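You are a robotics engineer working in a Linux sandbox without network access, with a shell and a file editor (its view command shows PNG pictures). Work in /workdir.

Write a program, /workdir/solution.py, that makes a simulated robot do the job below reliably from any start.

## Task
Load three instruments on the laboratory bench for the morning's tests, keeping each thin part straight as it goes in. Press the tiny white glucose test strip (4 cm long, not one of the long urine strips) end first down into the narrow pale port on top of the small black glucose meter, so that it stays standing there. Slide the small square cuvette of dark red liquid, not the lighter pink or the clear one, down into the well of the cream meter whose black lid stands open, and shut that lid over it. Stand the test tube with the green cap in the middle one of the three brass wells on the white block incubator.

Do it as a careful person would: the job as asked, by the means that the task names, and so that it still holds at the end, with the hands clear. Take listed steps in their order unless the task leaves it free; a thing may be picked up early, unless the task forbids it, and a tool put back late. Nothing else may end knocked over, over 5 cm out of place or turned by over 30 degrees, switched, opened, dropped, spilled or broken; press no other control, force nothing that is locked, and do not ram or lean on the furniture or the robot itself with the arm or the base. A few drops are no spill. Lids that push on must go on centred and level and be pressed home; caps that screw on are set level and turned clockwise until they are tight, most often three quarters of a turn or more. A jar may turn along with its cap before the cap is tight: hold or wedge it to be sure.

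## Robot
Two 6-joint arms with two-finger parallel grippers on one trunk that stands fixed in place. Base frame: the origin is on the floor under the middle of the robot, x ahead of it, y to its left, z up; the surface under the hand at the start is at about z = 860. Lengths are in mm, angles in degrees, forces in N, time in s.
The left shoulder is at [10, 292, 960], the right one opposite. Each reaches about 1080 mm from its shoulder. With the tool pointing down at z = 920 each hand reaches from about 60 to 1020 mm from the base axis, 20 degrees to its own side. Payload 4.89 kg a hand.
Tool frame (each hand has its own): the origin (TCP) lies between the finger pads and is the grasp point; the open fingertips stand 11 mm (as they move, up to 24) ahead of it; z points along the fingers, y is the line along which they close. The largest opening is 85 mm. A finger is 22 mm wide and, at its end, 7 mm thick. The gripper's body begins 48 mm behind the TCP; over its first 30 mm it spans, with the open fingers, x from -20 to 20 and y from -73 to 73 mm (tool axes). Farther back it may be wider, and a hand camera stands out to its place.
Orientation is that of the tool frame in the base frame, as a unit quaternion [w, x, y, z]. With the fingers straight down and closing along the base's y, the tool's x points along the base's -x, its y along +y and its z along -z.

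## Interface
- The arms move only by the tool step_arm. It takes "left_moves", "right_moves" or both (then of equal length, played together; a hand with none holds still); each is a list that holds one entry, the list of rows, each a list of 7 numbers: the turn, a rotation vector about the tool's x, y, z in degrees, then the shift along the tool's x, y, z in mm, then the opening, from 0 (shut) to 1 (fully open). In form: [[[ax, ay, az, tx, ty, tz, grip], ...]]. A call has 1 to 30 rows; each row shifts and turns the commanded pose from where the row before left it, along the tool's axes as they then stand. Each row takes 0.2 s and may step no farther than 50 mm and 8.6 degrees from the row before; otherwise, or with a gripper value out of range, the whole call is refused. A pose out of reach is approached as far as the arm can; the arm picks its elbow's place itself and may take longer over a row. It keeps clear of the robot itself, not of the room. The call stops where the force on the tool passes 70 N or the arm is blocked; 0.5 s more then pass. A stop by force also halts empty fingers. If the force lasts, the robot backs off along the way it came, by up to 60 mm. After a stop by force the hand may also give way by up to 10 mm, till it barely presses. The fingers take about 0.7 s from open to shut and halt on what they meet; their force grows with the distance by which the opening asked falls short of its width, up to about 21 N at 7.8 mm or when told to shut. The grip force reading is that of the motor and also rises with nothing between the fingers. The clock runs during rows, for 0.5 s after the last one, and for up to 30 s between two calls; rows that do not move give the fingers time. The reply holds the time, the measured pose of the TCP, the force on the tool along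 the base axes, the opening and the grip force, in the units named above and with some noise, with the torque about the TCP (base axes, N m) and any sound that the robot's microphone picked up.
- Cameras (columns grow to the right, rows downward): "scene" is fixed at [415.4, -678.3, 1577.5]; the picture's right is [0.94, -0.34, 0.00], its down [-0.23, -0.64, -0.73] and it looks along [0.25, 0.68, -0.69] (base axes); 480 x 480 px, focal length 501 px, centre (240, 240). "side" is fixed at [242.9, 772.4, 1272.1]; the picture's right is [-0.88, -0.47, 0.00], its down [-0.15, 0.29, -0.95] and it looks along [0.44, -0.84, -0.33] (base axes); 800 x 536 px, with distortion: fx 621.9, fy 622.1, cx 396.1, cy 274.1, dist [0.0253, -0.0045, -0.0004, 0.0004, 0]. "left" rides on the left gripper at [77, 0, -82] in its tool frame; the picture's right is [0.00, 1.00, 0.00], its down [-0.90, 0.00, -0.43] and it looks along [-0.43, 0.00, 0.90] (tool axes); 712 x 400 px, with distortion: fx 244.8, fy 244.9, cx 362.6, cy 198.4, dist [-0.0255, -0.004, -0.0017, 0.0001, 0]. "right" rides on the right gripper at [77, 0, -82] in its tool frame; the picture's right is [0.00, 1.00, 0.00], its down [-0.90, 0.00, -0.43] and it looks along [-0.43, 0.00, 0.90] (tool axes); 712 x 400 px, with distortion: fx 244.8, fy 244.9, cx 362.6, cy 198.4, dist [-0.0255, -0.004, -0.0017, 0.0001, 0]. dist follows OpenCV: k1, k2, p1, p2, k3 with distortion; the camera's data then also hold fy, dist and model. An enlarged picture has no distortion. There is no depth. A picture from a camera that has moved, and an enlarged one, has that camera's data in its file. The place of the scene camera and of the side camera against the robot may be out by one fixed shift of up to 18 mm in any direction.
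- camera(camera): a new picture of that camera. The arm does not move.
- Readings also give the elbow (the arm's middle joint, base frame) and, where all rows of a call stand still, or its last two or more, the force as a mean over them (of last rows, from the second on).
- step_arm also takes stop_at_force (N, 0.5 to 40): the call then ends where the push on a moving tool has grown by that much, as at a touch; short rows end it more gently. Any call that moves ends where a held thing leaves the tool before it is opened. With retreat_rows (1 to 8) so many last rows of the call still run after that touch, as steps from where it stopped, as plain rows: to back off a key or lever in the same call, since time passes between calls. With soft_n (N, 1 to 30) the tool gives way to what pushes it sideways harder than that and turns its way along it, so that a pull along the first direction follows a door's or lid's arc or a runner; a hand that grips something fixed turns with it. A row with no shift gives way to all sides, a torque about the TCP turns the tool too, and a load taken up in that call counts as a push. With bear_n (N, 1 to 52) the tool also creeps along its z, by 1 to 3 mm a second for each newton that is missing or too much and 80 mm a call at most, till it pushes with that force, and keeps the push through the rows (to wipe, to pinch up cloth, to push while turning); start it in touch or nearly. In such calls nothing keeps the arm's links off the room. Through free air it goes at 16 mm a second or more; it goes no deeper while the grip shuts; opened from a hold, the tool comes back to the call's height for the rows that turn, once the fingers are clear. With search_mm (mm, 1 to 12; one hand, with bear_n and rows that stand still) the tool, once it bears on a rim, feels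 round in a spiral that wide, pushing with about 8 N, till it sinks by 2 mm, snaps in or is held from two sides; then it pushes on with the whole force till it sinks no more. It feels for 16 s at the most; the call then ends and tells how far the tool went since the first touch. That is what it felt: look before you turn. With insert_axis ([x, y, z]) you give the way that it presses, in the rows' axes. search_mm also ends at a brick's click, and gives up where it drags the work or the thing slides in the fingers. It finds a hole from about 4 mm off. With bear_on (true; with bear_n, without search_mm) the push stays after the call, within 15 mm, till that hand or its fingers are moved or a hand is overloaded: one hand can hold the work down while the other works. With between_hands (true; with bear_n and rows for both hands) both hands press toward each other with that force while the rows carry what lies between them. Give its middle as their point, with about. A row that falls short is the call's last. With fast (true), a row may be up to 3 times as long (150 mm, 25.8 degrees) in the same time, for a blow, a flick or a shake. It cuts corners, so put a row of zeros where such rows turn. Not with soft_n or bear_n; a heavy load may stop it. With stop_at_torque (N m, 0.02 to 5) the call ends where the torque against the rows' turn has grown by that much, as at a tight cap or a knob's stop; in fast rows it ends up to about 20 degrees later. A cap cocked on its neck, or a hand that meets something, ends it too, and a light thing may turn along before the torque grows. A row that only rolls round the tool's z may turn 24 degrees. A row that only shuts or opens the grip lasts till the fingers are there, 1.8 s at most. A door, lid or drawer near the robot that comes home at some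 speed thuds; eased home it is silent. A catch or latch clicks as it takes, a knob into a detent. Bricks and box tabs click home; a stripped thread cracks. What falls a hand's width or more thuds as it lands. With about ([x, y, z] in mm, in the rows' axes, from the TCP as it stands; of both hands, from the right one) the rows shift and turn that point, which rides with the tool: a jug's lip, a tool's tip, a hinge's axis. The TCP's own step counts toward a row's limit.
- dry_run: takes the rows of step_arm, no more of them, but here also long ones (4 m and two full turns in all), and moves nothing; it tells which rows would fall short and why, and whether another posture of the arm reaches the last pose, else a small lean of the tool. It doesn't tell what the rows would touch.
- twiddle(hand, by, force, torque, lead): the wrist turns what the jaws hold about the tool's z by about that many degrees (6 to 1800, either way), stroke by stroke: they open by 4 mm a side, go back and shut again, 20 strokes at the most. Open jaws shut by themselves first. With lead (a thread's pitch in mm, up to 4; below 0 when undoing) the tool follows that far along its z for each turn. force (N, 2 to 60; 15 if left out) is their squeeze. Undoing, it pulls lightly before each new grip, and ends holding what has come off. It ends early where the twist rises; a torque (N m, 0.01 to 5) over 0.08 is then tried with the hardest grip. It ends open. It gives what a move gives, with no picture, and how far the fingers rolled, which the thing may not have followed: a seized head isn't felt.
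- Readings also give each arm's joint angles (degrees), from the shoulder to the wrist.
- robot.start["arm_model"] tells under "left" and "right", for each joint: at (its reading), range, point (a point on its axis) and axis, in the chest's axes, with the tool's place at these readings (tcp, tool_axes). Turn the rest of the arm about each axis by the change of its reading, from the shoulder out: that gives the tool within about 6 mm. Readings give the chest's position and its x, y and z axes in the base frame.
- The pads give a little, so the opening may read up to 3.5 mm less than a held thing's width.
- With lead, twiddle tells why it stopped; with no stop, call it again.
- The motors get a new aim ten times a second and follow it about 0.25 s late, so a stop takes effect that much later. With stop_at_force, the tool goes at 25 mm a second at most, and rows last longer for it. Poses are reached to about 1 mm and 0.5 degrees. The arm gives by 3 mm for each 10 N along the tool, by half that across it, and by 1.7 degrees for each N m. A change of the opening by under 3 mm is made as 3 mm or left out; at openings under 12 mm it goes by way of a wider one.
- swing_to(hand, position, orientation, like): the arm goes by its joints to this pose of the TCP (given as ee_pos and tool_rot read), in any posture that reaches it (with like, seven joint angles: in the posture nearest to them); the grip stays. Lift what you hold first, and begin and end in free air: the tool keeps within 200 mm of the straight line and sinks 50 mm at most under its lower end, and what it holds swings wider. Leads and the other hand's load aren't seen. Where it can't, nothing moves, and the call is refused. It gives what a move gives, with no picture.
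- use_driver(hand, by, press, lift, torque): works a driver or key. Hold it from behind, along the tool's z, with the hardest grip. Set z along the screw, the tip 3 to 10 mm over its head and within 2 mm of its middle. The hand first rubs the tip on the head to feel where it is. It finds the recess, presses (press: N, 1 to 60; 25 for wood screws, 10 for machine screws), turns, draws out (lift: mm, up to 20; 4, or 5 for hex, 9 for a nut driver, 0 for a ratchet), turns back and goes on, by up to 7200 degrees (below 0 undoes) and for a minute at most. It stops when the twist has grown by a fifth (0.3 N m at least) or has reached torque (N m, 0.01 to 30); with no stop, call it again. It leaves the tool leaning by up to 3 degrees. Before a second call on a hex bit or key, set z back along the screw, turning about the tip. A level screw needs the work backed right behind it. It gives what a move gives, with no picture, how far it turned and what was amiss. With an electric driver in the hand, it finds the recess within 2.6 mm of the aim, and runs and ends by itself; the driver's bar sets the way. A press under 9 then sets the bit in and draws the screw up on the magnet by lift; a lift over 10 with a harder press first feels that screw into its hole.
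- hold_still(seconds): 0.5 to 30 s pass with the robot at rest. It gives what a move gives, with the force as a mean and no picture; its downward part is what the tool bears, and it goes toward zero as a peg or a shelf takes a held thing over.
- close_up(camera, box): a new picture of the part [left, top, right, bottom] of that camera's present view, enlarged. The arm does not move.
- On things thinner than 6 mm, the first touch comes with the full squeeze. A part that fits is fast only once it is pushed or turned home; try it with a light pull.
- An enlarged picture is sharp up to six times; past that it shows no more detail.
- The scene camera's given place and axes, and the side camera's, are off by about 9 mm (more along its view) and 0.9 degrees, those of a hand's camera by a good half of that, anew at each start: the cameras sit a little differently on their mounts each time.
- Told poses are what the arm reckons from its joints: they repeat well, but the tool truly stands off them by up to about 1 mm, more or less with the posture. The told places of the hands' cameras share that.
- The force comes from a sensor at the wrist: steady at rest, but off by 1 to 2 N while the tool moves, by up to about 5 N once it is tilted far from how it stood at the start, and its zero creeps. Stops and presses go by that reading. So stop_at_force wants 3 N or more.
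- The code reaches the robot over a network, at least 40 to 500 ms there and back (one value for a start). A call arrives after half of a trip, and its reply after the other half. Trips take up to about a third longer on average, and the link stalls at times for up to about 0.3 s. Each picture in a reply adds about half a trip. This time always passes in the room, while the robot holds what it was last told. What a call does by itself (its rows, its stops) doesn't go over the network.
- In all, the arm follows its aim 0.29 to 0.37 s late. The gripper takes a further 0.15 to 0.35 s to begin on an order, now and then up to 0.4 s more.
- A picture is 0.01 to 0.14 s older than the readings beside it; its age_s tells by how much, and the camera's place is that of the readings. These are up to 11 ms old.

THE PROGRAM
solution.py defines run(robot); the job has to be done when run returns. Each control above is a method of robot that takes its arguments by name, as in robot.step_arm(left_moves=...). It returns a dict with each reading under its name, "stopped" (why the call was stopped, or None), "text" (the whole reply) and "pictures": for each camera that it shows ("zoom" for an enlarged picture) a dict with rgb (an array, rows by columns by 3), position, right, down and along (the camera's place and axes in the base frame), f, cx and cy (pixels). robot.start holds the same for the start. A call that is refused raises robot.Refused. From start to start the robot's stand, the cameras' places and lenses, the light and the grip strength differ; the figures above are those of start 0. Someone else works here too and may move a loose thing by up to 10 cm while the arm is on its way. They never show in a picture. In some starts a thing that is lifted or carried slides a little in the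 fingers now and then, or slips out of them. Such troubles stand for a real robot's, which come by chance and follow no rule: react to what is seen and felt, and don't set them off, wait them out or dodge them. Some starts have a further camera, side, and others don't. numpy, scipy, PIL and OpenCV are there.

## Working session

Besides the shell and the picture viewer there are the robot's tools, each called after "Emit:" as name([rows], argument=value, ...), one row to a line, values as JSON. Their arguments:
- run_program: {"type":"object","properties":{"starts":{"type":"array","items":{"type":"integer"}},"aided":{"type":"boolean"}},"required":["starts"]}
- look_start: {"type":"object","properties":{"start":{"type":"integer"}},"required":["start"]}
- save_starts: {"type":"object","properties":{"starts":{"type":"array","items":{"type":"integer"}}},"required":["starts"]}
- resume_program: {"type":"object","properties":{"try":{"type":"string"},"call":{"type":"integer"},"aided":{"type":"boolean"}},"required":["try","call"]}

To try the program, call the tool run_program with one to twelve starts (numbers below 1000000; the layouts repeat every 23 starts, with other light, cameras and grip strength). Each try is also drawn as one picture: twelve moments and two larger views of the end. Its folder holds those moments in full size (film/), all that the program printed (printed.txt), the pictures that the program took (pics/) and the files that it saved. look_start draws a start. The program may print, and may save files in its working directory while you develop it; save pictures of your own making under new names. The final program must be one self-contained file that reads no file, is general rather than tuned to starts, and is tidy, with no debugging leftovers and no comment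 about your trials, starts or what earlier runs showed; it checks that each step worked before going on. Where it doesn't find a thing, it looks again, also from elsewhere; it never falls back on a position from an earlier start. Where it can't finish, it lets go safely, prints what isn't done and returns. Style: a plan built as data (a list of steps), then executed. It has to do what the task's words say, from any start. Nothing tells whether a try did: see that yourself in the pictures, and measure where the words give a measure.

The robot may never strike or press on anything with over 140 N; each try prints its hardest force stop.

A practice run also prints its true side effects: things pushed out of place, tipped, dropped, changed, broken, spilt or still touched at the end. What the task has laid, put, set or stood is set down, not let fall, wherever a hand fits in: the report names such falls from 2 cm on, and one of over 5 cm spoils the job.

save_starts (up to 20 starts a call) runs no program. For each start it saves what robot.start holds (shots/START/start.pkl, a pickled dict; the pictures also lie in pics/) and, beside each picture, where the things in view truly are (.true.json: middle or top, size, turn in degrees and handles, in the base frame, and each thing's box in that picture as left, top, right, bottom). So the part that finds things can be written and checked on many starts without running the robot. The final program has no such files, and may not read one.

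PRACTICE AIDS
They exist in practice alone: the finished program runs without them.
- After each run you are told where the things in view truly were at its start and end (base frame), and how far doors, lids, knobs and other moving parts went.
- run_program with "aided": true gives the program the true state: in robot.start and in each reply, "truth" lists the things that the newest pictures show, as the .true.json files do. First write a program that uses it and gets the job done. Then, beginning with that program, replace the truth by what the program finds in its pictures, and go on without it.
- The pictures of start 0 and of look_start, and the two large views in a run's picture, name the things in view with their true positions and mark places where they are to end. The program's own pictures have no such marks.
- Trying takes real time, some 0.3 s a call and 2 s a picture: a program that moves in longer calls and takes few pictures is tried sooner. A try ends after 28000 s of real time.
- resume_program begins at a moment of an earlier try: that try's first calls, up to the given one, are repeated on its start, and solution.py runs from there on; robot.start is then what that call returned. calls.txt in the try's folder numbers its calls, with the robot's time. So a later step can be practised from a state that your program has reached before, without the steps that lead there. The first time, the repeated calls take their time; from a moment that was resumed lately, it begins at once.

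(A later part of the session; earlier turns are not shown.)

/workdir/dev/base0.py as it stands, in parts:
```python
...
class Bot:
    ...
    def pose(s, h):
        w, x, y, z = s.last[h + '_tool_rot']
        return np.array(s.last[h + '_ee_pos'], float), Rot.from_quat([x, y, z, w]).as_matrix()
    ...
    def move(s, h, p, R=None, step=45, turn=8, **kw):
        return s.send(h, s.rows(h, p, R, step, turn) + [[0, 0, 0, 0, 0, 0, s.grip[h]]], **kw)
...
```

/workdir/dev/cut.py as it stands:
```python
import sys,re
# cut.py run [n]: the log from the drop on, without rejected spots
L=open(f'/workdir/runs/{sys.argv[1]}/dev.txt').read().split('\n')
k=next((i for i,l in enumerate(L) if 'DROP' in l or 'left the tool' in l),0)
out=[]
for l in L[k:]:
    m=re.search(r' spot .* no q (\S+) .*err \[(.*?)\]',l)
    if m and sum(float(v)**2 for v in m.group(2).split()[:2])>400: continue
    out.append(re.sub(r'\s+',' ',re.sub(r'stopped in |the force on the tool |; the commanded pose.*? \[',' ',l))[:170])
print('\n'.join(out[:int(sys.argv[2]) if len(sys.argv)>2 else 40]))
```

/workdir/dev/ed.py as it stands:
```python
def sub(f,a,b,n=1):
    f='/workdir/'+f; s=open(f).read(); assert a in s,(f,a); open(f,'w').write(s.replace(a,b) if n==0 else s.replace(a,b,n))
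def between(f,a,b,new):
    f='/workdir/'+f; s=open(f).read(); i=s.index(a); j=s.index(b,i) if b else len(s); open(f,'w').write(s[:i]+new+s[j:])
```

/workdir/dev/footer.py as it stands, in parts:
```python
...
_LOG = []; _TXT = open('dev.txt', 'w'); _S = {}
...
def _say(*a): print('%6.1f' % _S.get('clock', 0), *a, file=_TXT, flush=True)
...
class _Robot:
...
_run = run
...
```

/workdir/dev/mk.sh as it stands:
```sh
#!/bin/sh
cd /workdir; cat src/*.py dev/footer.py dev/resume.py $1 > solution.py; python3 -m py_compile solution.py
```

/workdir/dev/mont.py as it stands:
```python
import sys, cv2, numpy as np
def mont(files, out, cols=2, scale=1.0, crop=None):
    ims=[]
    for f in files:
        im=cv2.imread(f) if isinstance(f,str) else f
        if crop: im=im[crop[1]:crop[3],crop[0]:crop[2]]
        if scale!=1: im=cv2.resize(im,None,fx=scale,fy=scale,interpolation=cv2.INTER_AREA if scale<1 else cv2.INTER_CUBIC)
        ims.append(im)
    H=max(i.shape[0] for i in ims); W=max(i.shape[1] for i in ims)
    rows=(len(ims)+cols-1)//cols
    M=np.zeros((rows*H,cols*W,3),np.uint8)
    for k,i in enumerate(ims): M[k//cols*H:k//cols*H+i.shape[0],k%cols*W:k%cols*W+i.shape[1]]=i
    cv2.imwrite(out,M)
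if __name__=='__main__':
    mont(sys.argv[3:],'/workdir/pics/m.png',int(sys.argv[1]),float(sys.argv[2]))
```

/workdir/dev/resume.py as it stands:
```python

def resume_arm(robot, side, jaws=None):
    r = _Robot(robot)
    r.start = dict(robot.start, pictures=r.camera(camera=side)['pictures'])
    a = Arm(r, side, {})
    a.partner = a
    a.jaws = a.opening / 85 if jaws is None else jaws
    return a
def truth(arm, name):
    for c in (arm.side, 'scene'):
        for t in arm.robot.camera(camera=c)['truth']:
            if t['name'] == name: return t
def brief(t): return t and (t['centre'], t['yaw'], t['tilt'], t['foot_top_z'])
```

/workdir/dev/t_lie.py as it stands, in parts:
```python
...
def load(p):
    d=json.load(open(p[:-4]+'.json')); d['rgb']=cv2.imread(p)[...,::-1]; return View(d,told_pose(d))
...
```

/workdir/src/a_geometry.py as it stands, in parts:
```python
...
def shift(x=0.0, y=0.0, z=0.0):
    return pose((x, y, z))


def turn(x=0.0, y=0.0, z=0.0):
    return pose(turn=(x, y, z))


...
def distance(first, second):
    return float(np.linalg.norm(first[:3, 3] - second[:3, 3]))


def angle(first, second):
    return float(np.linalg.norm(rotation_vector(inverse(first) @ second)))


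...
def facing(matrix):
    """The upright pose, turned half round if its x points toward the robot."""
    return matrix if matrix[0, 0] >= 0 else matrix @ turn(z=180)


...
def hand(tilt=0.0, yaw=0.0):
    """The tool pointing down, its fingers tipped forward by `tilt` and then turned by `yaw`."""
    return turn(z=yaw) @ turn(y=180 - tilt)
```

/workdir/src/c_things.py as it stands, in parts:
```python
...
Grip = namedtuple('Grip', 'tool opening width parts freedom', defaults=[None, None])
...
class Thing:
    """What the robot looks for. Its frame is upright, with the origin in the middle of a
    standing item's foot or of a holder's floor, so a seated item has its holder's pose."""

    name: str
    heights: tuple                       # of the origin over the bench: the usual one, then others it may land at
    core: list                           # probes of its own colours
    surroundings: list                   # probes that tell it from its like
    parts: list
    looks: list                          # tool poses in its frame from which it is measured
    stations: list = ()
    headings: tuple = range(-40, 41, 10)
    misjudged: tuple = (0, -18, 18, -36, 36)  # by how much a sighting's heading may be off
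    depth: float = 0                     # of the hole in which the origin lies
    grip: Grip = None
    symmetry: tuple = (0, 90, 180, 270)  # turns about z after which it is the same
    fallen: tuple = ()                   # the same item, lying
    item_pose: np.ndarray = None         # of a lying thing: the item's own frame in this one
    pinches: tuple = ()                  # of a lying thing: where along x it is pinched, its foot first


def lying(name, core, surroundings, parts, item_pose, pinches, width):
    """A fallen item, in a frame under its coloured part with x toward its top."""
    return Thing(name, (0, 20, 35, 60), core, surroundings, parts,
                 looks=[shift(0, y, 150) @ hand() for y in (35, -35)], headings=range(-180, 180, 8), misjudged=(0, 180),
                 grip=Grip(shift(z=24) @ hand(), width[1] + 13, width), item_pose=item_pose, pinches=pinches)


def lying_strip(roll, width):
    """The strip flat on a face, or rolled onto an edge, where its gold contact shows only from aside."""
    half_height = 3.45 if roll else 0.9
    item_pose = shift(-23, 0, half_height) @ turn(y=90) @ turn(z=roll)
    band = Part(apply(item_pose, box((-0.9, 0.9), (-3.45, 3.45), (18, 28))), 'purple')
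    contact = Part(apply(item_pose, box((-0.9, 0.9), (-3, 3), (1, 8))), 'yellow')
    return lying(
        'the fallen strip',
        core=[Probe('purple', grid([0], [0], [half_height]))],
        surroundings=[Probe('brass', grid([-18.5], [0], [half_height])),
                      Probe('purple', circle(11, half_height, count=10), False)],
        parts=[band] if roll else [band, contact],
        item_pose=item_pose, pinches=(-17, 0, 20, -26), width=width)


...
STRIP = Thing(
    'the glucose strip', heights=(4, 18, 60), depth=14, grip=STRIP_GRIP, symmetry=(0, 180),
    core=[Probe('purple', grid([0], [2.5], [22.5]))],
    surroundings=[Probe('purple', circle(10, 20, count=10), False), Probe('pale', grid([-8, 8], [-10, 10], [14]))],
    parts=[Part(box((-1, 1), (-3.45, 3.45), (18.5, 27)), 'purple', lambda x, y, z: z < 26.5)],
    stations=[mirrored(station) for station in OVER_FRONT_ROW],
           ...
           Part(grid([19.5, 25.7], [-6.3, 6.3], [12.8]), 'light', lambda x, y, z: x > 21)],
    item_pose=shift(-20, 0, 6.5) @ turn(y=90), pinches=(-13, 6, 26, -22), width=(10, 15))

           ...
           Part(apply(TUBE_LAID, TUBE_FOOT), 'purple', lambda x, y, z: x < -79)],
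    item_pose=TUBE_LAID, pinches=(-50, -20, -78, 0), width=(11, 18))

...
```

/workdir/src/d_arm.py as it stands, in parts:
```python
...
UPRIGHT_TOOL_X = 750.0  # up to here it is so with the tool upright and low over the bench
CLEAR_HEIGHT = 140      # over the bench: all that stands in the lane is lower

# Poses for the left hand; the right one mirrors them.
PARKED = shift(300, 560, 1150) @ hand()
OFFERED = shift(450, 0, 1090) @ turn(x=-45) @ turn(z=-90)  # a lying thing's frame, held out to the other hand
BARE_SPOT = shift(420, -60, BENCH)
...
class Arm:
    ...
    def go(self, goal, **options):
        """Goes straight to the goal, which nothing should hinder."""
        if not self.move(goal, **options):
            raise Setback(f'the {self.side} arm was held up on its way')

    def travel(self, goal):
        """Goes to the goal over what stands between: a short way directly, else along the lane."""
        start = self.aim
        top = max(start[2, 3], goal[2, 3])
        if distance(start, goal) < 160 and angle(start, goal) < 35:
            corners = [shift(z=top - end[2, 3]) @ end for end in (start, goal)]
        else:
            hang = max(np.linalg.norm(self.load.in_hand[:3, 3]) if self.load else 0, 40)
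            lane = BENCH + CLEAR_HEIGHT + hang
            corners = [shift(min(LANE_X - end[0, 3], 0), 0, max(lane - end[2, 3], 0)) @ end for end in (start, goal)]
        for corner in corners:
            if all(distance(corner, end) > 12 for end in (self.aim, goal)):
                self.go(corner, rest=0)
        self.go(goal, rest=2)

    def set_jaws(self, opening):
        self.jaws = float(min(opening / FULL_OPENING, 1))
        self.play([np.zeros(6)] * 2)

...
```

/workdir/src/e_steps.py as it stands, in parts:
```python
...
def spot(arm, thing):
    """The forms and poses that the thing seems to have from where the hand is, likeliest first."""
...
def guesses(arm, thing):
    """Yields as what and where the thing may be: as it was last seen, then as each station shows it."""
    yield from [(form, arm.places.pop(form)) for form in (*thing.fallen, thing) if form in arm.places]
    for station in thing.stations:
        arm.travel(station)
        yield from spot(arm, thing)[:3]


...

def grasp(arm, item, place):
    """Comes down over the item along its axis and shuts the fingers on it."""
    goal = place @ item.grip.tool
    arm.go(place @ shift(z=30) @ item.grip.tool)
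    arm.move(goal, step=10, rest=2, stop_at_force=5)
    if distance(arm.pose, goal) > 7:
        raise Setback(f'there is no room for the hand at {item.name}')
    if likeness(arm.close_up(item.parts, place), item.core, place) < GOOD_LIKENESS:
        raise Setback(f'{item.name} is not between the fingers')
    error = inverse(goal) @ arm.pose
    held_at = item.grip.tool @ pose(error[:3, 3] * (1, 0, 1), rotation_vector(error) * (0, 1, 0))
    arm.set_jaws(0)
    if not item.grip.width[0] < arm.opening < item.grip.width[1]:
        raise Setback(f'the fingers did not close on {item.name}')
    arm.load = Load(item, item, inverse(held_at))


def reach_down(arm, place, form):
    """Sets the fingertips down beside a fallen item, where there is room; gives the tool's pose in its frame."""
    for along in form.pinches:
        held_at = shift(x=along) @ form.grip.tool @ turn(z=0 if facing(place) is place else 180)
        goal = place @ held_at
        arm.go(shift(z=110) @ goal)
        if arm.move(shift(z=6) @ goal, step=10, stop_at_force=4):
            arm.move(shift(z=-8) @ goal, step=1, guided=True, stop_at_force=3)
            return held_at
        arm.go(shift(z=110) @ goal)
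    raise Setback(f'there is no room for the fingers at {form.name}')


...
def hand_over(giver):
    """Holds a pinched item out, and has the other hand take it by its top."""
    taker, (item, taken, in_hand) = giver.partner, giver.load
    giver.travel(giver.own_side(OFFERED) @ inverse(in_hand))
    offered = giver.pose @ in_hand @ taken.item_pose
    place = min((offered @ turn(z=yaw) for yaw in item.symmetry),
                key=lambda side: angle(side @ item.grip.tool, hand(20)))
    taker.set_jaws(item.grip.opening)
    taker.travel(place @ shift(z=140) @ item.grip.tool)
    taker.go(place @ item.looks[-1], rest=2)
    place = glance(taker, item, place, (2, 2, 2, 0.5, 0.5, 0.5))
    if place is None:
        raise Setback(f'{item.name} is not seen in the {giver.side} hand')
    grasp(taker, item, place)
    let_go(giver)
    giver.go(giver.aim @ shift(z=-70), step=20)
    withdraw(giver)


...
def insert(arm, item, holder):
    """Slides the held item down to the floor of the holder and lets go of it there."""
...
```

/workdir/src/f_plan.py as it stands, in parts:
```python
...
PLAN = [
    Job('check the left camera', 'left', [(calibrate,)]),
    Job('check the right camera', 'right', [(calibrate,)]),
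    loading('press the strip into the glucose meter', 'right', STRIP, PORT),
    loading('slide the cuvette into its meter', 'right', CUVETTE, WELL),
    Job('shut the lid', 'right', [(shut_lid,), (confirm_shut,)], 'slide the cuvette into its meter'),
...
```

```bash
cd /workdir; cat > dev/x_pinch2.py <<'E'

def run(robot):
    a = resume_arm(robot, 'right')
    for along, opening, pitch, dy in ((14, 20, 10, 0), (14, 20, -10, 0), (14, 20, 4, 0), (14, 20, -4, 1), (14, 20, 18, 0), (14, 20, -18, 1), (14, 20, 10, 1.5), (14, 14, -10, -1.5), (14, 14, 7, -1), (14, 14, -7, 0), (14, 20, 10, 0), (14, 20, -10, 0)):
        t = truth(a, 'glucose strip'); yaw = t['yaw'] % 180 - 270
        place = shift(*t['centre'][:2], 860) @ turn(z=yaw)
        goal = place @ shift(along - 20, dy, 0) @ hand() @ turn(z=180) @ turn(y=pitch) @ shift(z=-24)
        a.set_jaws(opening); a.go(shift(z=70) @ goal); a.move(shift(z=9) @ goal, step=10, stop_at_force=4)
        a.move(shift(z=-8) @ goal, step=1, guided=True, stop_at_force=3)
        z0 = a.pose[2, 3]
        a.set_jaws(0)
        o = a.opening; z1 = a.pose[2, 3]; F = _S['F']; low = a.aim
        a.move(shift(z=15) @ a.aim, step=5); t2 = truth(a, 'glucose strip')
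        print(along, opening, pitch, dy, 'z', z0, round(z1, 1), 'open', o, a.opening, F, brief(t2))
        a.move(shift(z=1) @ low, step=5); a.set_jaws(opening); a.move(shift(z=70) @ a.aim)
E
dev/mk.sh dev/x_pinch2.py
```

```text
(no output)
```

Emit:
resume_program(try="026_start3", call=79, aided=true)

```text
start 3: the program ran to its end; ended at 352 s after 133 calls; force stops 1, the hardest at 70 N; side effects: none; picture: runs/038_start3/film.png
truly, at the start (base frame, mm): glucose strip middle [690.0, -380.0, 884.0], turned -90.0 degrees; glucose meter strip port top [610.0, -420.0, 920.0], turned -90.0 degrees; sample cuvette middle [610.0, -60.0, 888.0], turned -90.0 degrees; haemoglobin meter cuvette well top [905.0, -80.0, 932.0], turned -90.0 degrees; haemoglobin meter lid middle [986.0, -80.0, 977.0], turned to 95.0 degrees (shut 0.0, open 95.0); reagent tube middle [600.0, 450.0, 915.0], turned -90.0 degrees; block incubator middle well top [905.0, 150.0, 948.0], turned -90.0 degrees; blood tube middle [580.0, 200.0, 915.0], turned -90.0 degrees; blood tube middle [620.0, 160.0, 915.0], turned -90.0 degrees; sponge middle [600.0, -230.0, 876.0]; blood tube middle [620.0, 240.0, 915.0], turned -90.0 degrees; blood tube middle [580.0, 280.0, 915.0], turned -90.0 degrees; sample rack middle [600.0, 220.0, 885.0], turned -90.0 degrees; glucose meter middle [595.0, -420.0, 897.0], turned -90.0 degrees; control cuvette middle [610.0, -100.0, 888.0], turned -90.0 degrees; blank cuvette middle [610.0, -20.0, 888.0], turned -90.0 degrees
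truly, at the end (base frame, mm): glucose strip middle [508.0, -433.0, 861.0], turned -86.0 degrees; glucose meter strip port top [610.0, -420.0, 920.0], turned -90.0 degrees; sample cuvette middle [610.0, -60.0, 888.0], turned -90.0 degrees; haemoglobin meter cuvette well top [905.0, -80.0, 932.0], turned -90.0 degrees; haemoglobin meter lid middle [986.0, -80.0, 977.0], turned to 95.0 degrees (shut 0.0, open 95.0); reagent tube middle [600.0, 450.0, 915.0], turned -90.0 degrees; block incubator middle well top [905.0, 150.0, 948.0], turned -90.0 degrees; glucose meter middle [595.0, -420.0, 897.0], turned -90.0 degrees; dropper cap middle [600.0, -510.0, 911.0], turned -90.0 degrees; control dropper middle [600.0, -510.0, 890.0], turned -90.0 degrees; strip stand middle [690.0, -398.0, 869.0], turned -90.0 degrees; sponge middle [600.0, -230.0, 876.0]; urine test strip middle [590.0, -665.0, 883.0], turned 0.0 degrees; label printer power switch middle [768.0, -366.0, 902.0], turned to -0.0 degrees (shut 0.0, open 24.0); urine test strip middle [590.0, -700.0, 883.0], turned 0.0 degrees; strip rest middle [590.0, -700.0, 871.0], turned -90.0 degrees
truly, parts that move: haemoglobin meter lid turns from 0 (shut) to 95 (open) degrees: 95 at the start, 95 to 95 on the way, 95 at the end; label printer power switch turns from 0 (shut) to 24 (open) degrees: -0 at the start, -0 to -0 on the way, -0 at the end; urine strip reader power switch turns from 0 (shut) to 24 (open) degrees: -0 at the start, -0 to -0 on the way, -0 at the end; label printer print key slides from 0 (shut) to 2 (open) mm: -0 at the start, -0 to -0 on the way, -0 at the end
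14 20 10 0 z 885.6 885.8 open 6.0 6.0 [0.1, -0.4, 0.2] ([505.0, -431.0, 875.0], -79.0, 90, [874.0, 876.0])
14 20 -10 0 z 885.7 885.9 open 6.0 6.0 [0.3, -1.2, 0.2] ([505.0, -432.0, 876.0], -78.0, 90, [875.0, 876.0])
14 20 4 0 z 885.0 886.1 open 0.0 0.0 [0.0, -0.7, 2.7] ([506.0, -432.0, 861.0], -78.0, 90, [860.0, 862.0])
14 20 -4 1 z 884.9 886.2 open 0.0 0.0 [0.3, 0.6, 2.2] ([506.0, -432.0, 861.0], -78.0, 90, [860.0, 862.0])
14 20 18 0 z 886.5 886.7 open 6.0 6.0 [1.1, -1.0, 0.4] ([506.0, -434.0, 875.0], -79.0, 90, [875.0, 876.0])
14 20 -18 1 z 886.5 886.7 open 6.0 6.0 [1.3, -0.8, 0.3] ([507.0, -435.0, 876.0], -77.0, 90, [875.0, 877.0])
14 20 10 1.5 z 885.9 886.1 open 6.0 5.5 [0.6, -1.1, 0.2] ([507.0, -436.0, 876.0], -80.0, 90, [875.0, 876.0])
14 14 -10 -1.5 z 886.0 886.1 open 5.5 5.5 [1.2, -1.9, -0.2] ([507.0, -434.0, 875.0], -82.0, 90, [874.0, 876.0])
14 14 7 -1 z 885.4 885.4 open 6.0 6.0 [0.6, -1.7, -1.0] ([507.0, -434.0, 876.0], -81.0, 90, [875.0, 877.0])
14 14 -7 0 z 885.5 885.6 open 5.3 5.5 [1.2, -0.9, -0.7] ([507.0, -434.0, 876.0], -82.0, 90, [875.0, 877.0])
14 20 10 0 z 886.0 886.1 open 6.0 6.0 [1.1, -1.4, -0.4] ([507.0, -434.0, 876.0], -83.0, 90, [875.0, 877.0])
14 20 -10 0 z 886.0 887.6 open 0.0 0.0 [1.4, 0.0, -1.8] ([508.0, -433.0, 861.0], -86.0, 90, [860.0, 862.0])
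```

```bash
cd /workdir; tail -4 runs/038_start3/dev.txt | cut -c1-260; tail -7 runs/038_start3/trace.txt | sed 's/  */ /g' | cut -c1-170; python3 - <<'E'
import pickle
s=pickle.load(open('/workdir/shots/1/start.pkl','rb'))
for h in ('left','right'):
    m=s['arm_model'][h]
    js=m['joints'] if 'joints' in m else m
    print(h,[(j['at'],j['range']) for j in js] if isinstance(js,list) else js.keys())
E
```

```text
 302.2    call 105 STOP stopped in row 9 (right hand): the force on the tool changed by as much as was asked; the commanded pose now l [510.7, -433.6, 885.5] [1.4, -0.5, -0.5] 13.9 []
 322.3    call 116 STOP stopped in row 9 (right hand): the force on the tool changed by as much as was asked; the commanded pose now l [517.2, -432.8, 886.0] [0.9, -0.4, -0.8] 19.9 []
 341.5    call 127 STOP stopped in row 8 (right hand): the force on the tool changed by as much as was asked; the commanded pose now l [509.0, -433.8, 886.0] [1.6, -1.5, -0.3] 19.9 []
 343.7    call 128 STOP stopped in row 2 (right hand): the force on the tool passed its limit at 70 N (the readings are from after the [508.9, -434.4, 887.6] [1.4, 0.0, -1.8] 0.0 []
 339.0 126 run 8 aim [ 508.82 -433.78 892.64] off [-0.02 0.38 -0.94] [ 0.16 -0.11 -0.04] F [2.3, -0.3, -1.3] open 19.9 {'stop_at_force': 4}
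 341.5 127 run 18 aim [ 508.82 -433.78 875.64] off [ 0.18 -0.02 10.36] [ 0.16 -0.11 -0.04] F [1.6, -1.5, -0.3] open 19.9 {'stop_at_force': 3}
 343.7 128 run 2 aim [ 509. -433.8 886. ] off [-0.1 -0.6 1.6] [ 0.15 0.01 -0.04] F [1.4, 0.0, -1.8] open 0.0 {}
 345.5 129 run 4 aim [ 508.9 -434.4 902.6] off [-0.2 -0.1 -0.1] [ 0.01 -0.11 -0. ] F [2.0, -0.1, -1.2] open 0.0 {}
 347.9 131 run 4 aim [ 508.9 -434.4 888.6] off [ 0.1 -0.3 -0.3] [ 0.01 -0.11 -0. ] F [2.1, -1.3, -1.2] open 0.0 {}
 349.9 132 run 2 aim [ 508.95 -434.55 888.45] off [-0.05 -0.05 -0.15] [ 0. -0.08 -0. ] F [2.1, -1.2, -1.2] open 19.9 {}
 351.5 133 run 3 aim [ 508.95 -434.55 958.45] off [-0.45 0.55 0.55] [ 0. -0.08 -0. ] F [1.6, -1.1, -1.9] open 19.9 {}
left dict_keys(['at', 'range', 'point', 'axis', 'slides', 'tcp', 'tool_axes'])
right dict_keys(['at', 'range', 'point', 'axis', 'slides', 'tcp', 'tool_axes'])
```

```bash
cd /workdir; python3 - <<'E'
import pickle
s=pickle.load(open('/workdir/shots/1/start.pkl','rb'))
for h in ('left','right'):
    m=s['arm_model'][h]; print(h,m['at'],m['range'])
E
grep -h 'passed its limit' runs/*/dev.txt | cut -c1-130
```

```text
left [30.99, -3.08, 0.0, 78.13, 75.06, 89.97, 31.0] [[-170.0, 170.0], [-95.0, 112.0], [0.0, 0.0], [2.0, 164.0], [-66.0, 273.0], [-170.0, 170.0], [-175.0, 175.0]]
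right [-6.63, -12.08, 0.0, 82.12, 70.08, 89.98, -6.59] [[-170.0, 170.0], [-95.0, 112.0], [0.0, 0.0], [2.0, 164.0], [-66.0, 273.0], [-170.0, 170.0], [-175.0, 175.0]]
 343.7    call 128 STOP stopped in row 2 (right hand): the force on the tool passed its limit at 70 N (the readings are from after
```

```bash
cd /workdir; python3 - <<'E'
import sys; sys.path.insert(0,'dev')
from ed import *
between('src/c_things.py','def lying(','\n\ndef lying_strip','''def lying(name, core, surroundings, parts, item_pose, pinched_at, width):
    """A fallen item, in a frame under its coloured part with x toward its top.

    The hand leans as it pinches, so that the pads' corners catch even a thin edge.
    """
    pinches = [shift(x, 0, 2.85) @ hand(lean) @ shift(z=-24) for x, lean in zip(pinched_at, (15, -15, 15, -15))]
    return Thing(name, (0, 20, 35, 60), core, surroundings, parts,
                 looks=[shift(0, y, 150) @ hand() for y in (35, -35)], headings=range(-180, 180, 8), misjudged=(0, 180),
                 grip=Grip(pinches[0], width[1] + 13, width), item_pose=item_pose, pinches=pinches)
''')
sub('src/c_things.py','pinches=(-17, 0, 20, -26)','pinched_at=(-11, 5, 19, -25)')
sub('src/c_things.py','pinches=(-13, 6, 26, -22)','pinched_at=(-13, 6, 26, -22)')
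sub('src/c_things.py','pinches=(-50, -20, -78, 0)','pinched_at=(-50, -20, 0, -78)')
sub('src/c_things.py','''    pinches: tuple = ()                  # of a lying thing: where along x it is pinched, its foot first''','''    pinches: list = ()                   # of a lying thing: tool poses that pinch it, the first by its foot''')
sub('src/e_steps.py','''    for along in form.pinches:
        held_at = shift(x=along) @ form.grip.tool @ turn(z=0 if facing(place) is place else 180)
''','''    for tool in form.pinches:
        held_at = tool @ turn(z=0 if facing(place) is place else 180)
''')
sub('src/e_steps.py','''def grasp(arm, item, place):
    """Comes down over the item along its axis and shuts the fingers on it."""
    goal = place @ item.grip.tool
    arm.go(place @ shift(z=30) @ item.grip.tool)
''','''def grasp(arm, item, place, higher=0.0):
    """Comes down over the item along its axis and shuts the fingers on it."""
    tool = shift(z=higher) @ item.grip.tool
    goal = place @ tool
    arm.go(place @ shift(z=30) @ item.grip.tool)
''')
sub('src/e_steps.py','held_at = item.grip.tool @ pose(','held_at = tool @ pose(')
sub('src/e_steps.py','grasp(taker, item, place)','grasp(taker, item, place, higher=4)')
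sub('src/e_steps.py','spot(arm, thing)[:3]','spot(arm, thing)[:6]')
sub('src/d_arm.py','turn(x=-45) @ turn(z=-90)','turn(x=-38) @ turn(z=-90)')
sub('src/d_arm.py','''        for corner in corners:
            if all(distance(corner, end) > 12 for end in (self.aim, goal)):
''','''        if angle(start, goal) > WIDEST_TURN:
            corners.insert(1, shift(*(corners[0] + corners[1])[:3, 3] / 2) @ hand())
        for corner in corners:
            if all(distance(corner, end) + angle(corner, end) > 12 for end in (self.aim, goal)):
''')
sub('src/d_arm.py','''CLEAR_HEIGHT = 140      # over the bench: all that stands in the lane is lower
''','''CLEAR_HEIGHT = 140      # over the bench: all that stands in the lane is lower
WIDEST_TURN = 100       # wider turns go by way of the middle of the wrist's range
''')
E
cat > dev/x_resume.py <<'E'

# resume harness: runs the plan's first jobs from wherever the robot stands
def run(robot):
    r = _Robot(robot)
    pics = {}
    for side in ('left', 'right'): pics.update(r.camera(camera=side)['pictures'])
    r.start = dict(robot.start, pictures=pics)
    PLAN[:] = PLAN[:3]
    _say('DROP (resumed)')
    try: _run(r)
    finally: _pk.dump(_LOG[-45:], open('fits.pkl', 'wb')); print('first fit', max(len(_LOG) - 45, 0))
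E
python3 - <<'E'
import sys; sys.path.insert(0,'/workdir/dev')
from lib import *
for f in (STRIP.fallen[0],):
    t=OFFERED@f.pinches[0]; print('left giver z axis',t[:3,2],t[:3,3],'item top dir',(OFFERED@f.item_pose)[:3,2])
E
dev/mk.sh dev/x_resume.py
```

```text
left giver z axis [ 0.  -0.8 -0.6] [ 450.     29.59 1099.92] item top dir [ 0.   -0.79  0.62]
```

Emit:
resume_program(try="034_start29", call=49, aided=true)

```text
start 29: the program ran to its end; ended at 742 s after 535 calls; force stops 0; side effects: none; picture: runs/039_start29/film.png
truly, at the start (base frame, mm): glucose strip middle [690.0, -380.0, 884.0], turned -90.0 degrees; glucose meter strip port top [610.0, -420.0, 920.0], turned -90.0 degrees; sample cuvette middle [610.0, -60.0, 888.0], turned -90.0 degrees; haemoglobin meter cuvette well top [905.0, -80.0, 932.0], turned -90.0 degrees; haemoglobin meter lid middle [986.0, -80.0, 977.0], turned to 95.0 degrees (shut 0.0, open 95.0); reagent tube middle [600.0, 450.0, 915.0], turned -90.0 degrees; block incubator middle well top [905.0, 150.0, 948.0], turned -90.0 degrees; blood tube middle [580.0, 200.0, 915.0], turned -90.0 degrees; blood tube middle [620.0, 160.0, 915.0], turned -90.0 degrees; blood tube middle [620.0, 240.0, 915.0], turned -90.0 degrees; blood tube middle [580.0, 280.0, 915.0], turned -90.0 degrees; sample rack middle [600.0, 220.0, 885.0], turned -90.0 degrees; centrifuge timer dial middle [707.0, 344.0, 932.0], turned to 0.0 degrees (shut 0.0, open 120.0); block incubator heat dial middle [768.0, 108.0, 919.0], turned to 0.0 degrees (shut 0.0, open 90.0); blank cuvette middle [610.0, -20.0, 888.0], turned -90.0 degrees; block incubator power switch middle [767.0, 205.0, 910.0], turned to -0.0 degrees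 (shut 0.0, open 24.0)
truly, at the end (base frame, mm): glucose strip middle [719.0, -410.0, 861.0], turned -7.0 degrees; glucose meter strip port top [610.0, -420.0, 920.0], turned -90.0 degrees; sample cuvette middle [610.0, -60.0, 888.0], turned -90.0 degrees; haemoglobin meter cuvette well top [905.0, -80.0, 932.0], turned -90.0 degrees; haemoglobin meter lid middle [986.0, -80.0, 977.0], turned to 95.0 degrees (shut 0.0, open 95.0); reagent tube middle [600.0, 450.0, 915.0], turned -90.0 degrees; block incubator middle well top [905.0, 150.0, 948.0], turned -90.0 degrees; control cuvette middle [610.0, -100.0, 888.0], turned -90.0 degrees; blank cuvette middle [610.0, -20.0, 888.0], turned -90.0 degrees; cuvette stand middle [610.0, -60.0, 870.0], turned -90.0 degrees; sponge middle [600.0, -230.0, 876.0]; balance tube middle [600.0, 490.0, 915.0], turned -90.0 degrees; blood tube middle [620.0, 160.0, 915.0], turned -90.0 degrees; blood tube middle [580.0, 200.0, 915.0], turned -90.0 degrees; haemoglobin meter zero key middle [769.0, -80.0, 902.0], slid to -0.0 (shut 0.0, open 2.0); haemoglobin meter read key middle [769.0, -125.0, 902.0], slid to -0.0 (shut 0.0, open 2.0)
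truly, parts that move: haemoglobin meter lid turns from 0 (shut) to 95 (open) degrees: 95 at the start, 95 to 95 on the way, 95 at the end; centrifuge timer dial turns from 0 (shut) to 120 (open) degrees: 0 at the start, 0 to 0 on the way, 0 at the end; block incubator heat dial turns from 0 (shut) to 90 (open) degrees: 0 at the start, 0 to 0 on the way, 0 at the end; block incubator power switch turns from 0 (shut) to 24 (open) degrees: -0 at the start, -0 to -0 on the way, -0 at the end; label printer power switch turns from 0 (shut) to 24 (open) degrees: -0 at the start, -0 to -0 on the way, -0 at the end; label printer print key slides from 0 (shut) to 2 (open) mm: -0 at the start, -0 to -0 on the way, -0 at the end; urine strip reader power switch turns from 0 (shut) to 24 (open) degrees: -0 at the start, -0 to -0 on the way, -0 at the end; urine strip reader start key slides from 0 (shut) to 2 (open) mm: -0 at the start, -0 to -0 on the way, -0 at the end
Setback: there is no room for the fingers at the fallen strip.
Setback: there is no room for the fingers at the fallen strip.
Setback: the glucose strip was not found.
Setback: the glucose strip was not found.
Not done: press the strip into the glucose meter (the glucose strip was not found).
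first fit 97
```

```bash
cd /workdir; R=$(ls runs | tail -1); echo $R; python3 dev/cut.py $R 300 | grep -v 'spot lucose' | grep -v 'spot fallen strip no' | head -50
```

```text
039_start29
 0.0 DROP (resumed)
 88.8 #0 spot meter's port OK q 1.00 err [ 1.58 -1.63 0.01] yaw -0.1
 98.2 #1 measure meter's port 1 OK q 1.00 like [1.] err [ 0.37 -1.44 -0.05] yaw 0.0
 100.4 #2 measure meter's port 2 OK q 0.99 like [1. 1.] err [ 0.49 -1.44 -0.24] yaw 0.0
 116.8 #4 measure lucose strip 1 no q 0.24 like [0.] err [-148.97 -91.06 78.39] yaw 12.0
 129.3 #7 measure lucose strip 1 no q 0.26 like [0.] err [-144.06 -50.37 78.99] yaw -0.2
 133.7 #13 spot fallen strip OK q 0.61 err [ 4.93 -2.16 -0.1 ] yaw -90.0
 133.7 #15 spot fallen strip OK q 0.75 err [2.17 0.06 2.45] yaw -91.7
 151.4 #19 measure lucose strip 1 no q 0.42 like [0.] err [-9.85 5.4 22.73] yaw -0.2
 161.4 #20 measure fallen strip 1 no q 0.50 like [1.] err [ 3.18 -0.34 2.53] yaw -96.7
 171.2 #21 measure lucose strip 1 no q 0.10 like [0.] err [-17.14 10.85 36.62] yaw 1.0
 176.1 #22 measure fallen strip 1 OK q 0.82 like [1.] err [-0.28 -2.07 -1.99] yaw -97.0
 178.3 #23 measure fallen strip 2 OK q 0.82 like [1. 1.] err [ 0.22 -1.13 0.83] yaw -97.0
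 188.1 #24 measure fallen strip 1 OK q 0.94 like [1.] err [ 2.17 0.83 -3.1 ] yaw -96.5
 190.3 #25 measure fallen strip 2 OK q 0.90 like [1. 1.] err [ 1.42 -0.61 0.45] yaw -96.6
 198.9 call 100 STOP row 11 (right hand): changed by as much as was asked 722.0, -396.2, 907.2] [0.3, -0.1, 0.3] 21.8 []
 207.2 call 103 STOP row 11 (right hand): changed by as much as was asked 718.9, -425.4, 904.2] [1.0, 0.5, 2.1] 21.8 []
 215.8 call 106 STOP row 11 (right hand): changed by as much as was asked 718.7, -426.3, 904.0] [0.1, 0.1, 1.7] 21.8 []
 224.3 call 109 STOP row 11 (right hand): changed by as much as was asked 722.4, -395.4, 904.3] [0.8, 0.3, 1.8] 21.8 []
 238.5 #26 glance lucose strip 1 no q 0.78 like [0.] err [-108.86 -11.04 73.68] yaw -0.3
 254.8 #29 measure lucose strip 1 no q 0.39 like [1.] err [-126.77 -103.17 36.88] yaw 11.6
 258.1 #30 measure lucose strip 1 no q 0.20 like [0.] err [-148.84 -88.9 78.41] yaw 7.7
 270.6 #32 measure lucose strip 1 no q 0.28 like [0.] err [-143.87 -50.7 78.98] yaw 0.5
 274.7 #38 spot fallen strip OK q 0.74 err [ 2.17 -0.33 2.45] yaw -91.6
 292.7 #41 measure fallen strip 1 no q 0.49 like [1.] err [ 3.44 -0.2 2.29] yaw -98.0
 302.7 #42 measure lucose strip 1 no q 0.61 like [0.54] err [-9.95 -0.92 22.79] yaw -4.6
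 305.8 #43 measure lucose strip 1 no q 0.03 like [0.] err [-13.91 10.85 37.01] yaw -12.2
 309.0 #44 measure lucose strip 1 no q 0.58 like [0.] err [-37.84 25.66 78.43] yaw 1.1
 313.2 #51 spot fallen strip OK q 0.63 err [ 3.57 -1.6 -0.11] yaw -89.7
 313.2 #54 spot fallen strip OK q 0.74 err [ 1.18 -1.97 2.45] yaw -92.0
 313.2 #55 spot fallen strip OK q 0.73 err [-8.03 -8.45 22.45] yaw -93.1
 328.1 #56 measure fallen strip 1 no q 0.46 like [1.] err [ 3.65 -0.42 2.49] yaw -97.3
 337.6 #57 measure lucose strip 1 no q 0.41 like [0.] err [-126.29 -104.5 22.69] yaw 22.8
 340.1 #58 measure lucose strip 1 no q 0.26 like [0.] err [-10.18 -12.04 22.85] yaw 1.0
 344.3 #59 measure lucose strip 1 no q 0.44 like [1.] err [-134.23 -107.86 78.3 ] yaw 46.6
 349.9 #60 measure fallen strip 1 OK q 0.85 like [1.] err [-0.27 -2.06 -2.35] yaw -97.0
 353.0 #61 measure fallen strip 2 OK q 0.83 like [1. 1.] err [ 0.25 -1.11 0.78] yaw -97.0
 362.7 #62 measure fallen strip 1 OK q 0.90 like [1.] err [ 2.2 0.74 -3.49] yaw -96.6
 364.9 #63 measure fallen strip 2 OK q 0.82 like [1. 1.] err [ 1.31 -0.74 0.75] yaw -96.8
 373.5 call 223 STOP row 11 (right hand): changed by as much as was asked 720.8, -396.4, 905.4] [-1.3, 0.9, 1.1] 21.1 []
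 382.2 call 226 STOP row 11 (right hand): changed by as much as was asked 719.1, -424.7, 904.4] [0.8, 0.1, 2.2] 21.8 []
 390.7 call 229 STOP row 11 (right hand): changed by as much as was asked 718.7, -426.5, 904.1] [0.1, 0.5, 2.3] 21.8 []
 399.2 call 232 STOP row 11 (right hand): changed by as much as was asked 722.5, -395.1, 904.4] [1.3, 0.6, 2.3] 21.8 []
 413.6 #64 glance lucose strip 1 no q 0.78 like [0.] err [-108.85 -11.07 73.51] yaw -0.1
 430.0 #66 measure lucose strip 1 no q 0.21 like [0.] err [-148.97 -90.52 78.39] yaw 11.5
 444.6 #68 measure lucose strip 1 no q 0.00 like [0.] err [-143.6 -46.86 78.99] yaw -16.8
 450.9 #75 spot fallen strip OK q 0.77 err [ 2.13 -0.13 2.44] yaw -91.3
 468.5 #78 measure fallen strip 1 no q 0.40 like [1.] err [ 3.14 -2.62 2.16] yaw -97.2
 478.5 #79 measure lucose strip 1 no q 0.29 like [0.] err [-9.4 4.99 22.75] yaw 1.2
 480.4 #80 measure lucose strip 1 no q 0.13 like [0.] err [-16.8 10.87 36.63] yaw 1.1
```

```bash
cd /workdir; grep -n 'close_up' runs/039_start29/calls.txt | awk '$2>128 && $2<191' | tr '\n' ' '; ls runs/039_start29/pics | sed -n '1,400p' | grep png | tr '\n' ' ' | cut -c1-900; cat dev/mont.py | tail -8
```

```text
99:99 129.5 s close_up 102:102 134.4 s close_up 103:103 135.1 s close_up 104:104 135.8 s close_up 105:105 136.4 s close_up 106:106 137.1 s close_up 107:107 137.8 s close_up 108:108 138.5 s close_up 109:109 139.1 s close_up 110:110 139.8 s close_up 111:111 140.6 s close_up 112:112 141.3 s close_up 113:113 141.9 s close_up 114:114 142.5 s close_up 115:115 143.2 s close_up 116:116 143.8 s close_up 117:117 144.4 s close_up 118:118 145.0 s close_up 119:119 145.6 s close_up 120:120 146.1 s close_up 123:123 151.6 s close_up 128:128 161.6 s close_up 133:133 171.5 s close_up 137:137 176.3 s close_up 139:139 178.6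 s close_up 144:144 188.3 s close_up 146:146 190.5 s close_up 062_left.png 063_right.png 069_zoom.png 070_zoom.png 072_zoom.png 077_zoom.png 078_zoom.png 079_zoom.png 081_right.png 083_zoom.png 084_zoom.png 085_zoom.png 086_zoom.png 090_zoom.png 092_zoom.png 097_right.png 098_zoom.png 100_zoom.png 101_zoom.png 102_zoom.png 103_zoom.png 104_zoom.png 105_zoom.png 106_zoom.png 109_zoom.png 111_right.png 112_zoom.png 113_zoom.png 114_zoom.png 115_zoom.png 117_zoom.png 118_zoom.png 120_zoom.png 123_right.png 124_zoom.png 125_zoom.png 126_zoom.png 127_zoom.png 128_zoom.png 129_zoom.png 130_zoom.png 131_zoom.png 132_zoom.png 133_zoom.png 134_zoom.png 136_zoom.png 137_zoom.png 138_zoom.png 139_zoom.png 140_zoom.png 141_zoom.png 142_zoom.png 143_zoom.png 147_zoom.png 153_zoom.png 159_zoom.png 163_zoom.png 165_zoom.png 171_zoom.png 174_zoom.png 197_zoom.png 202_right.png 203_zoom.png 204_zoom.png 205_zoom.png 206_zoom.png 207_zoom.png 208_zoom.png 212_zoom.p
        ims.append(im)
    H=max(i.shape[0] for i in ims); W=max(i.shape[1] for i in ims)
    rows=(len(ims)+cols-1)//cols
    M=np.zeros((rows*H,cols*W,3),np.uint8)
    for k,i in enumerate(ims): M[k//cols*H:k//cols*H+i.shape[0],k%cols*W:k%cols*W+i.shape[1]]=i
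    cv2.imwrite(out,M)
if __name__=='__main__':
    mont(sys.argv[3:],'/workdir/pics/m.png',int(sys.argv[1]),float(sys.argv[2]))
```

```bash
cd /workdir/runs/039_start29/pics; python3 /workdir/dev/mont.py 2 1.0 123_right.png 163_zoom.png 171_zoom.png 174_zoom.png
```

```text
(no output)
```

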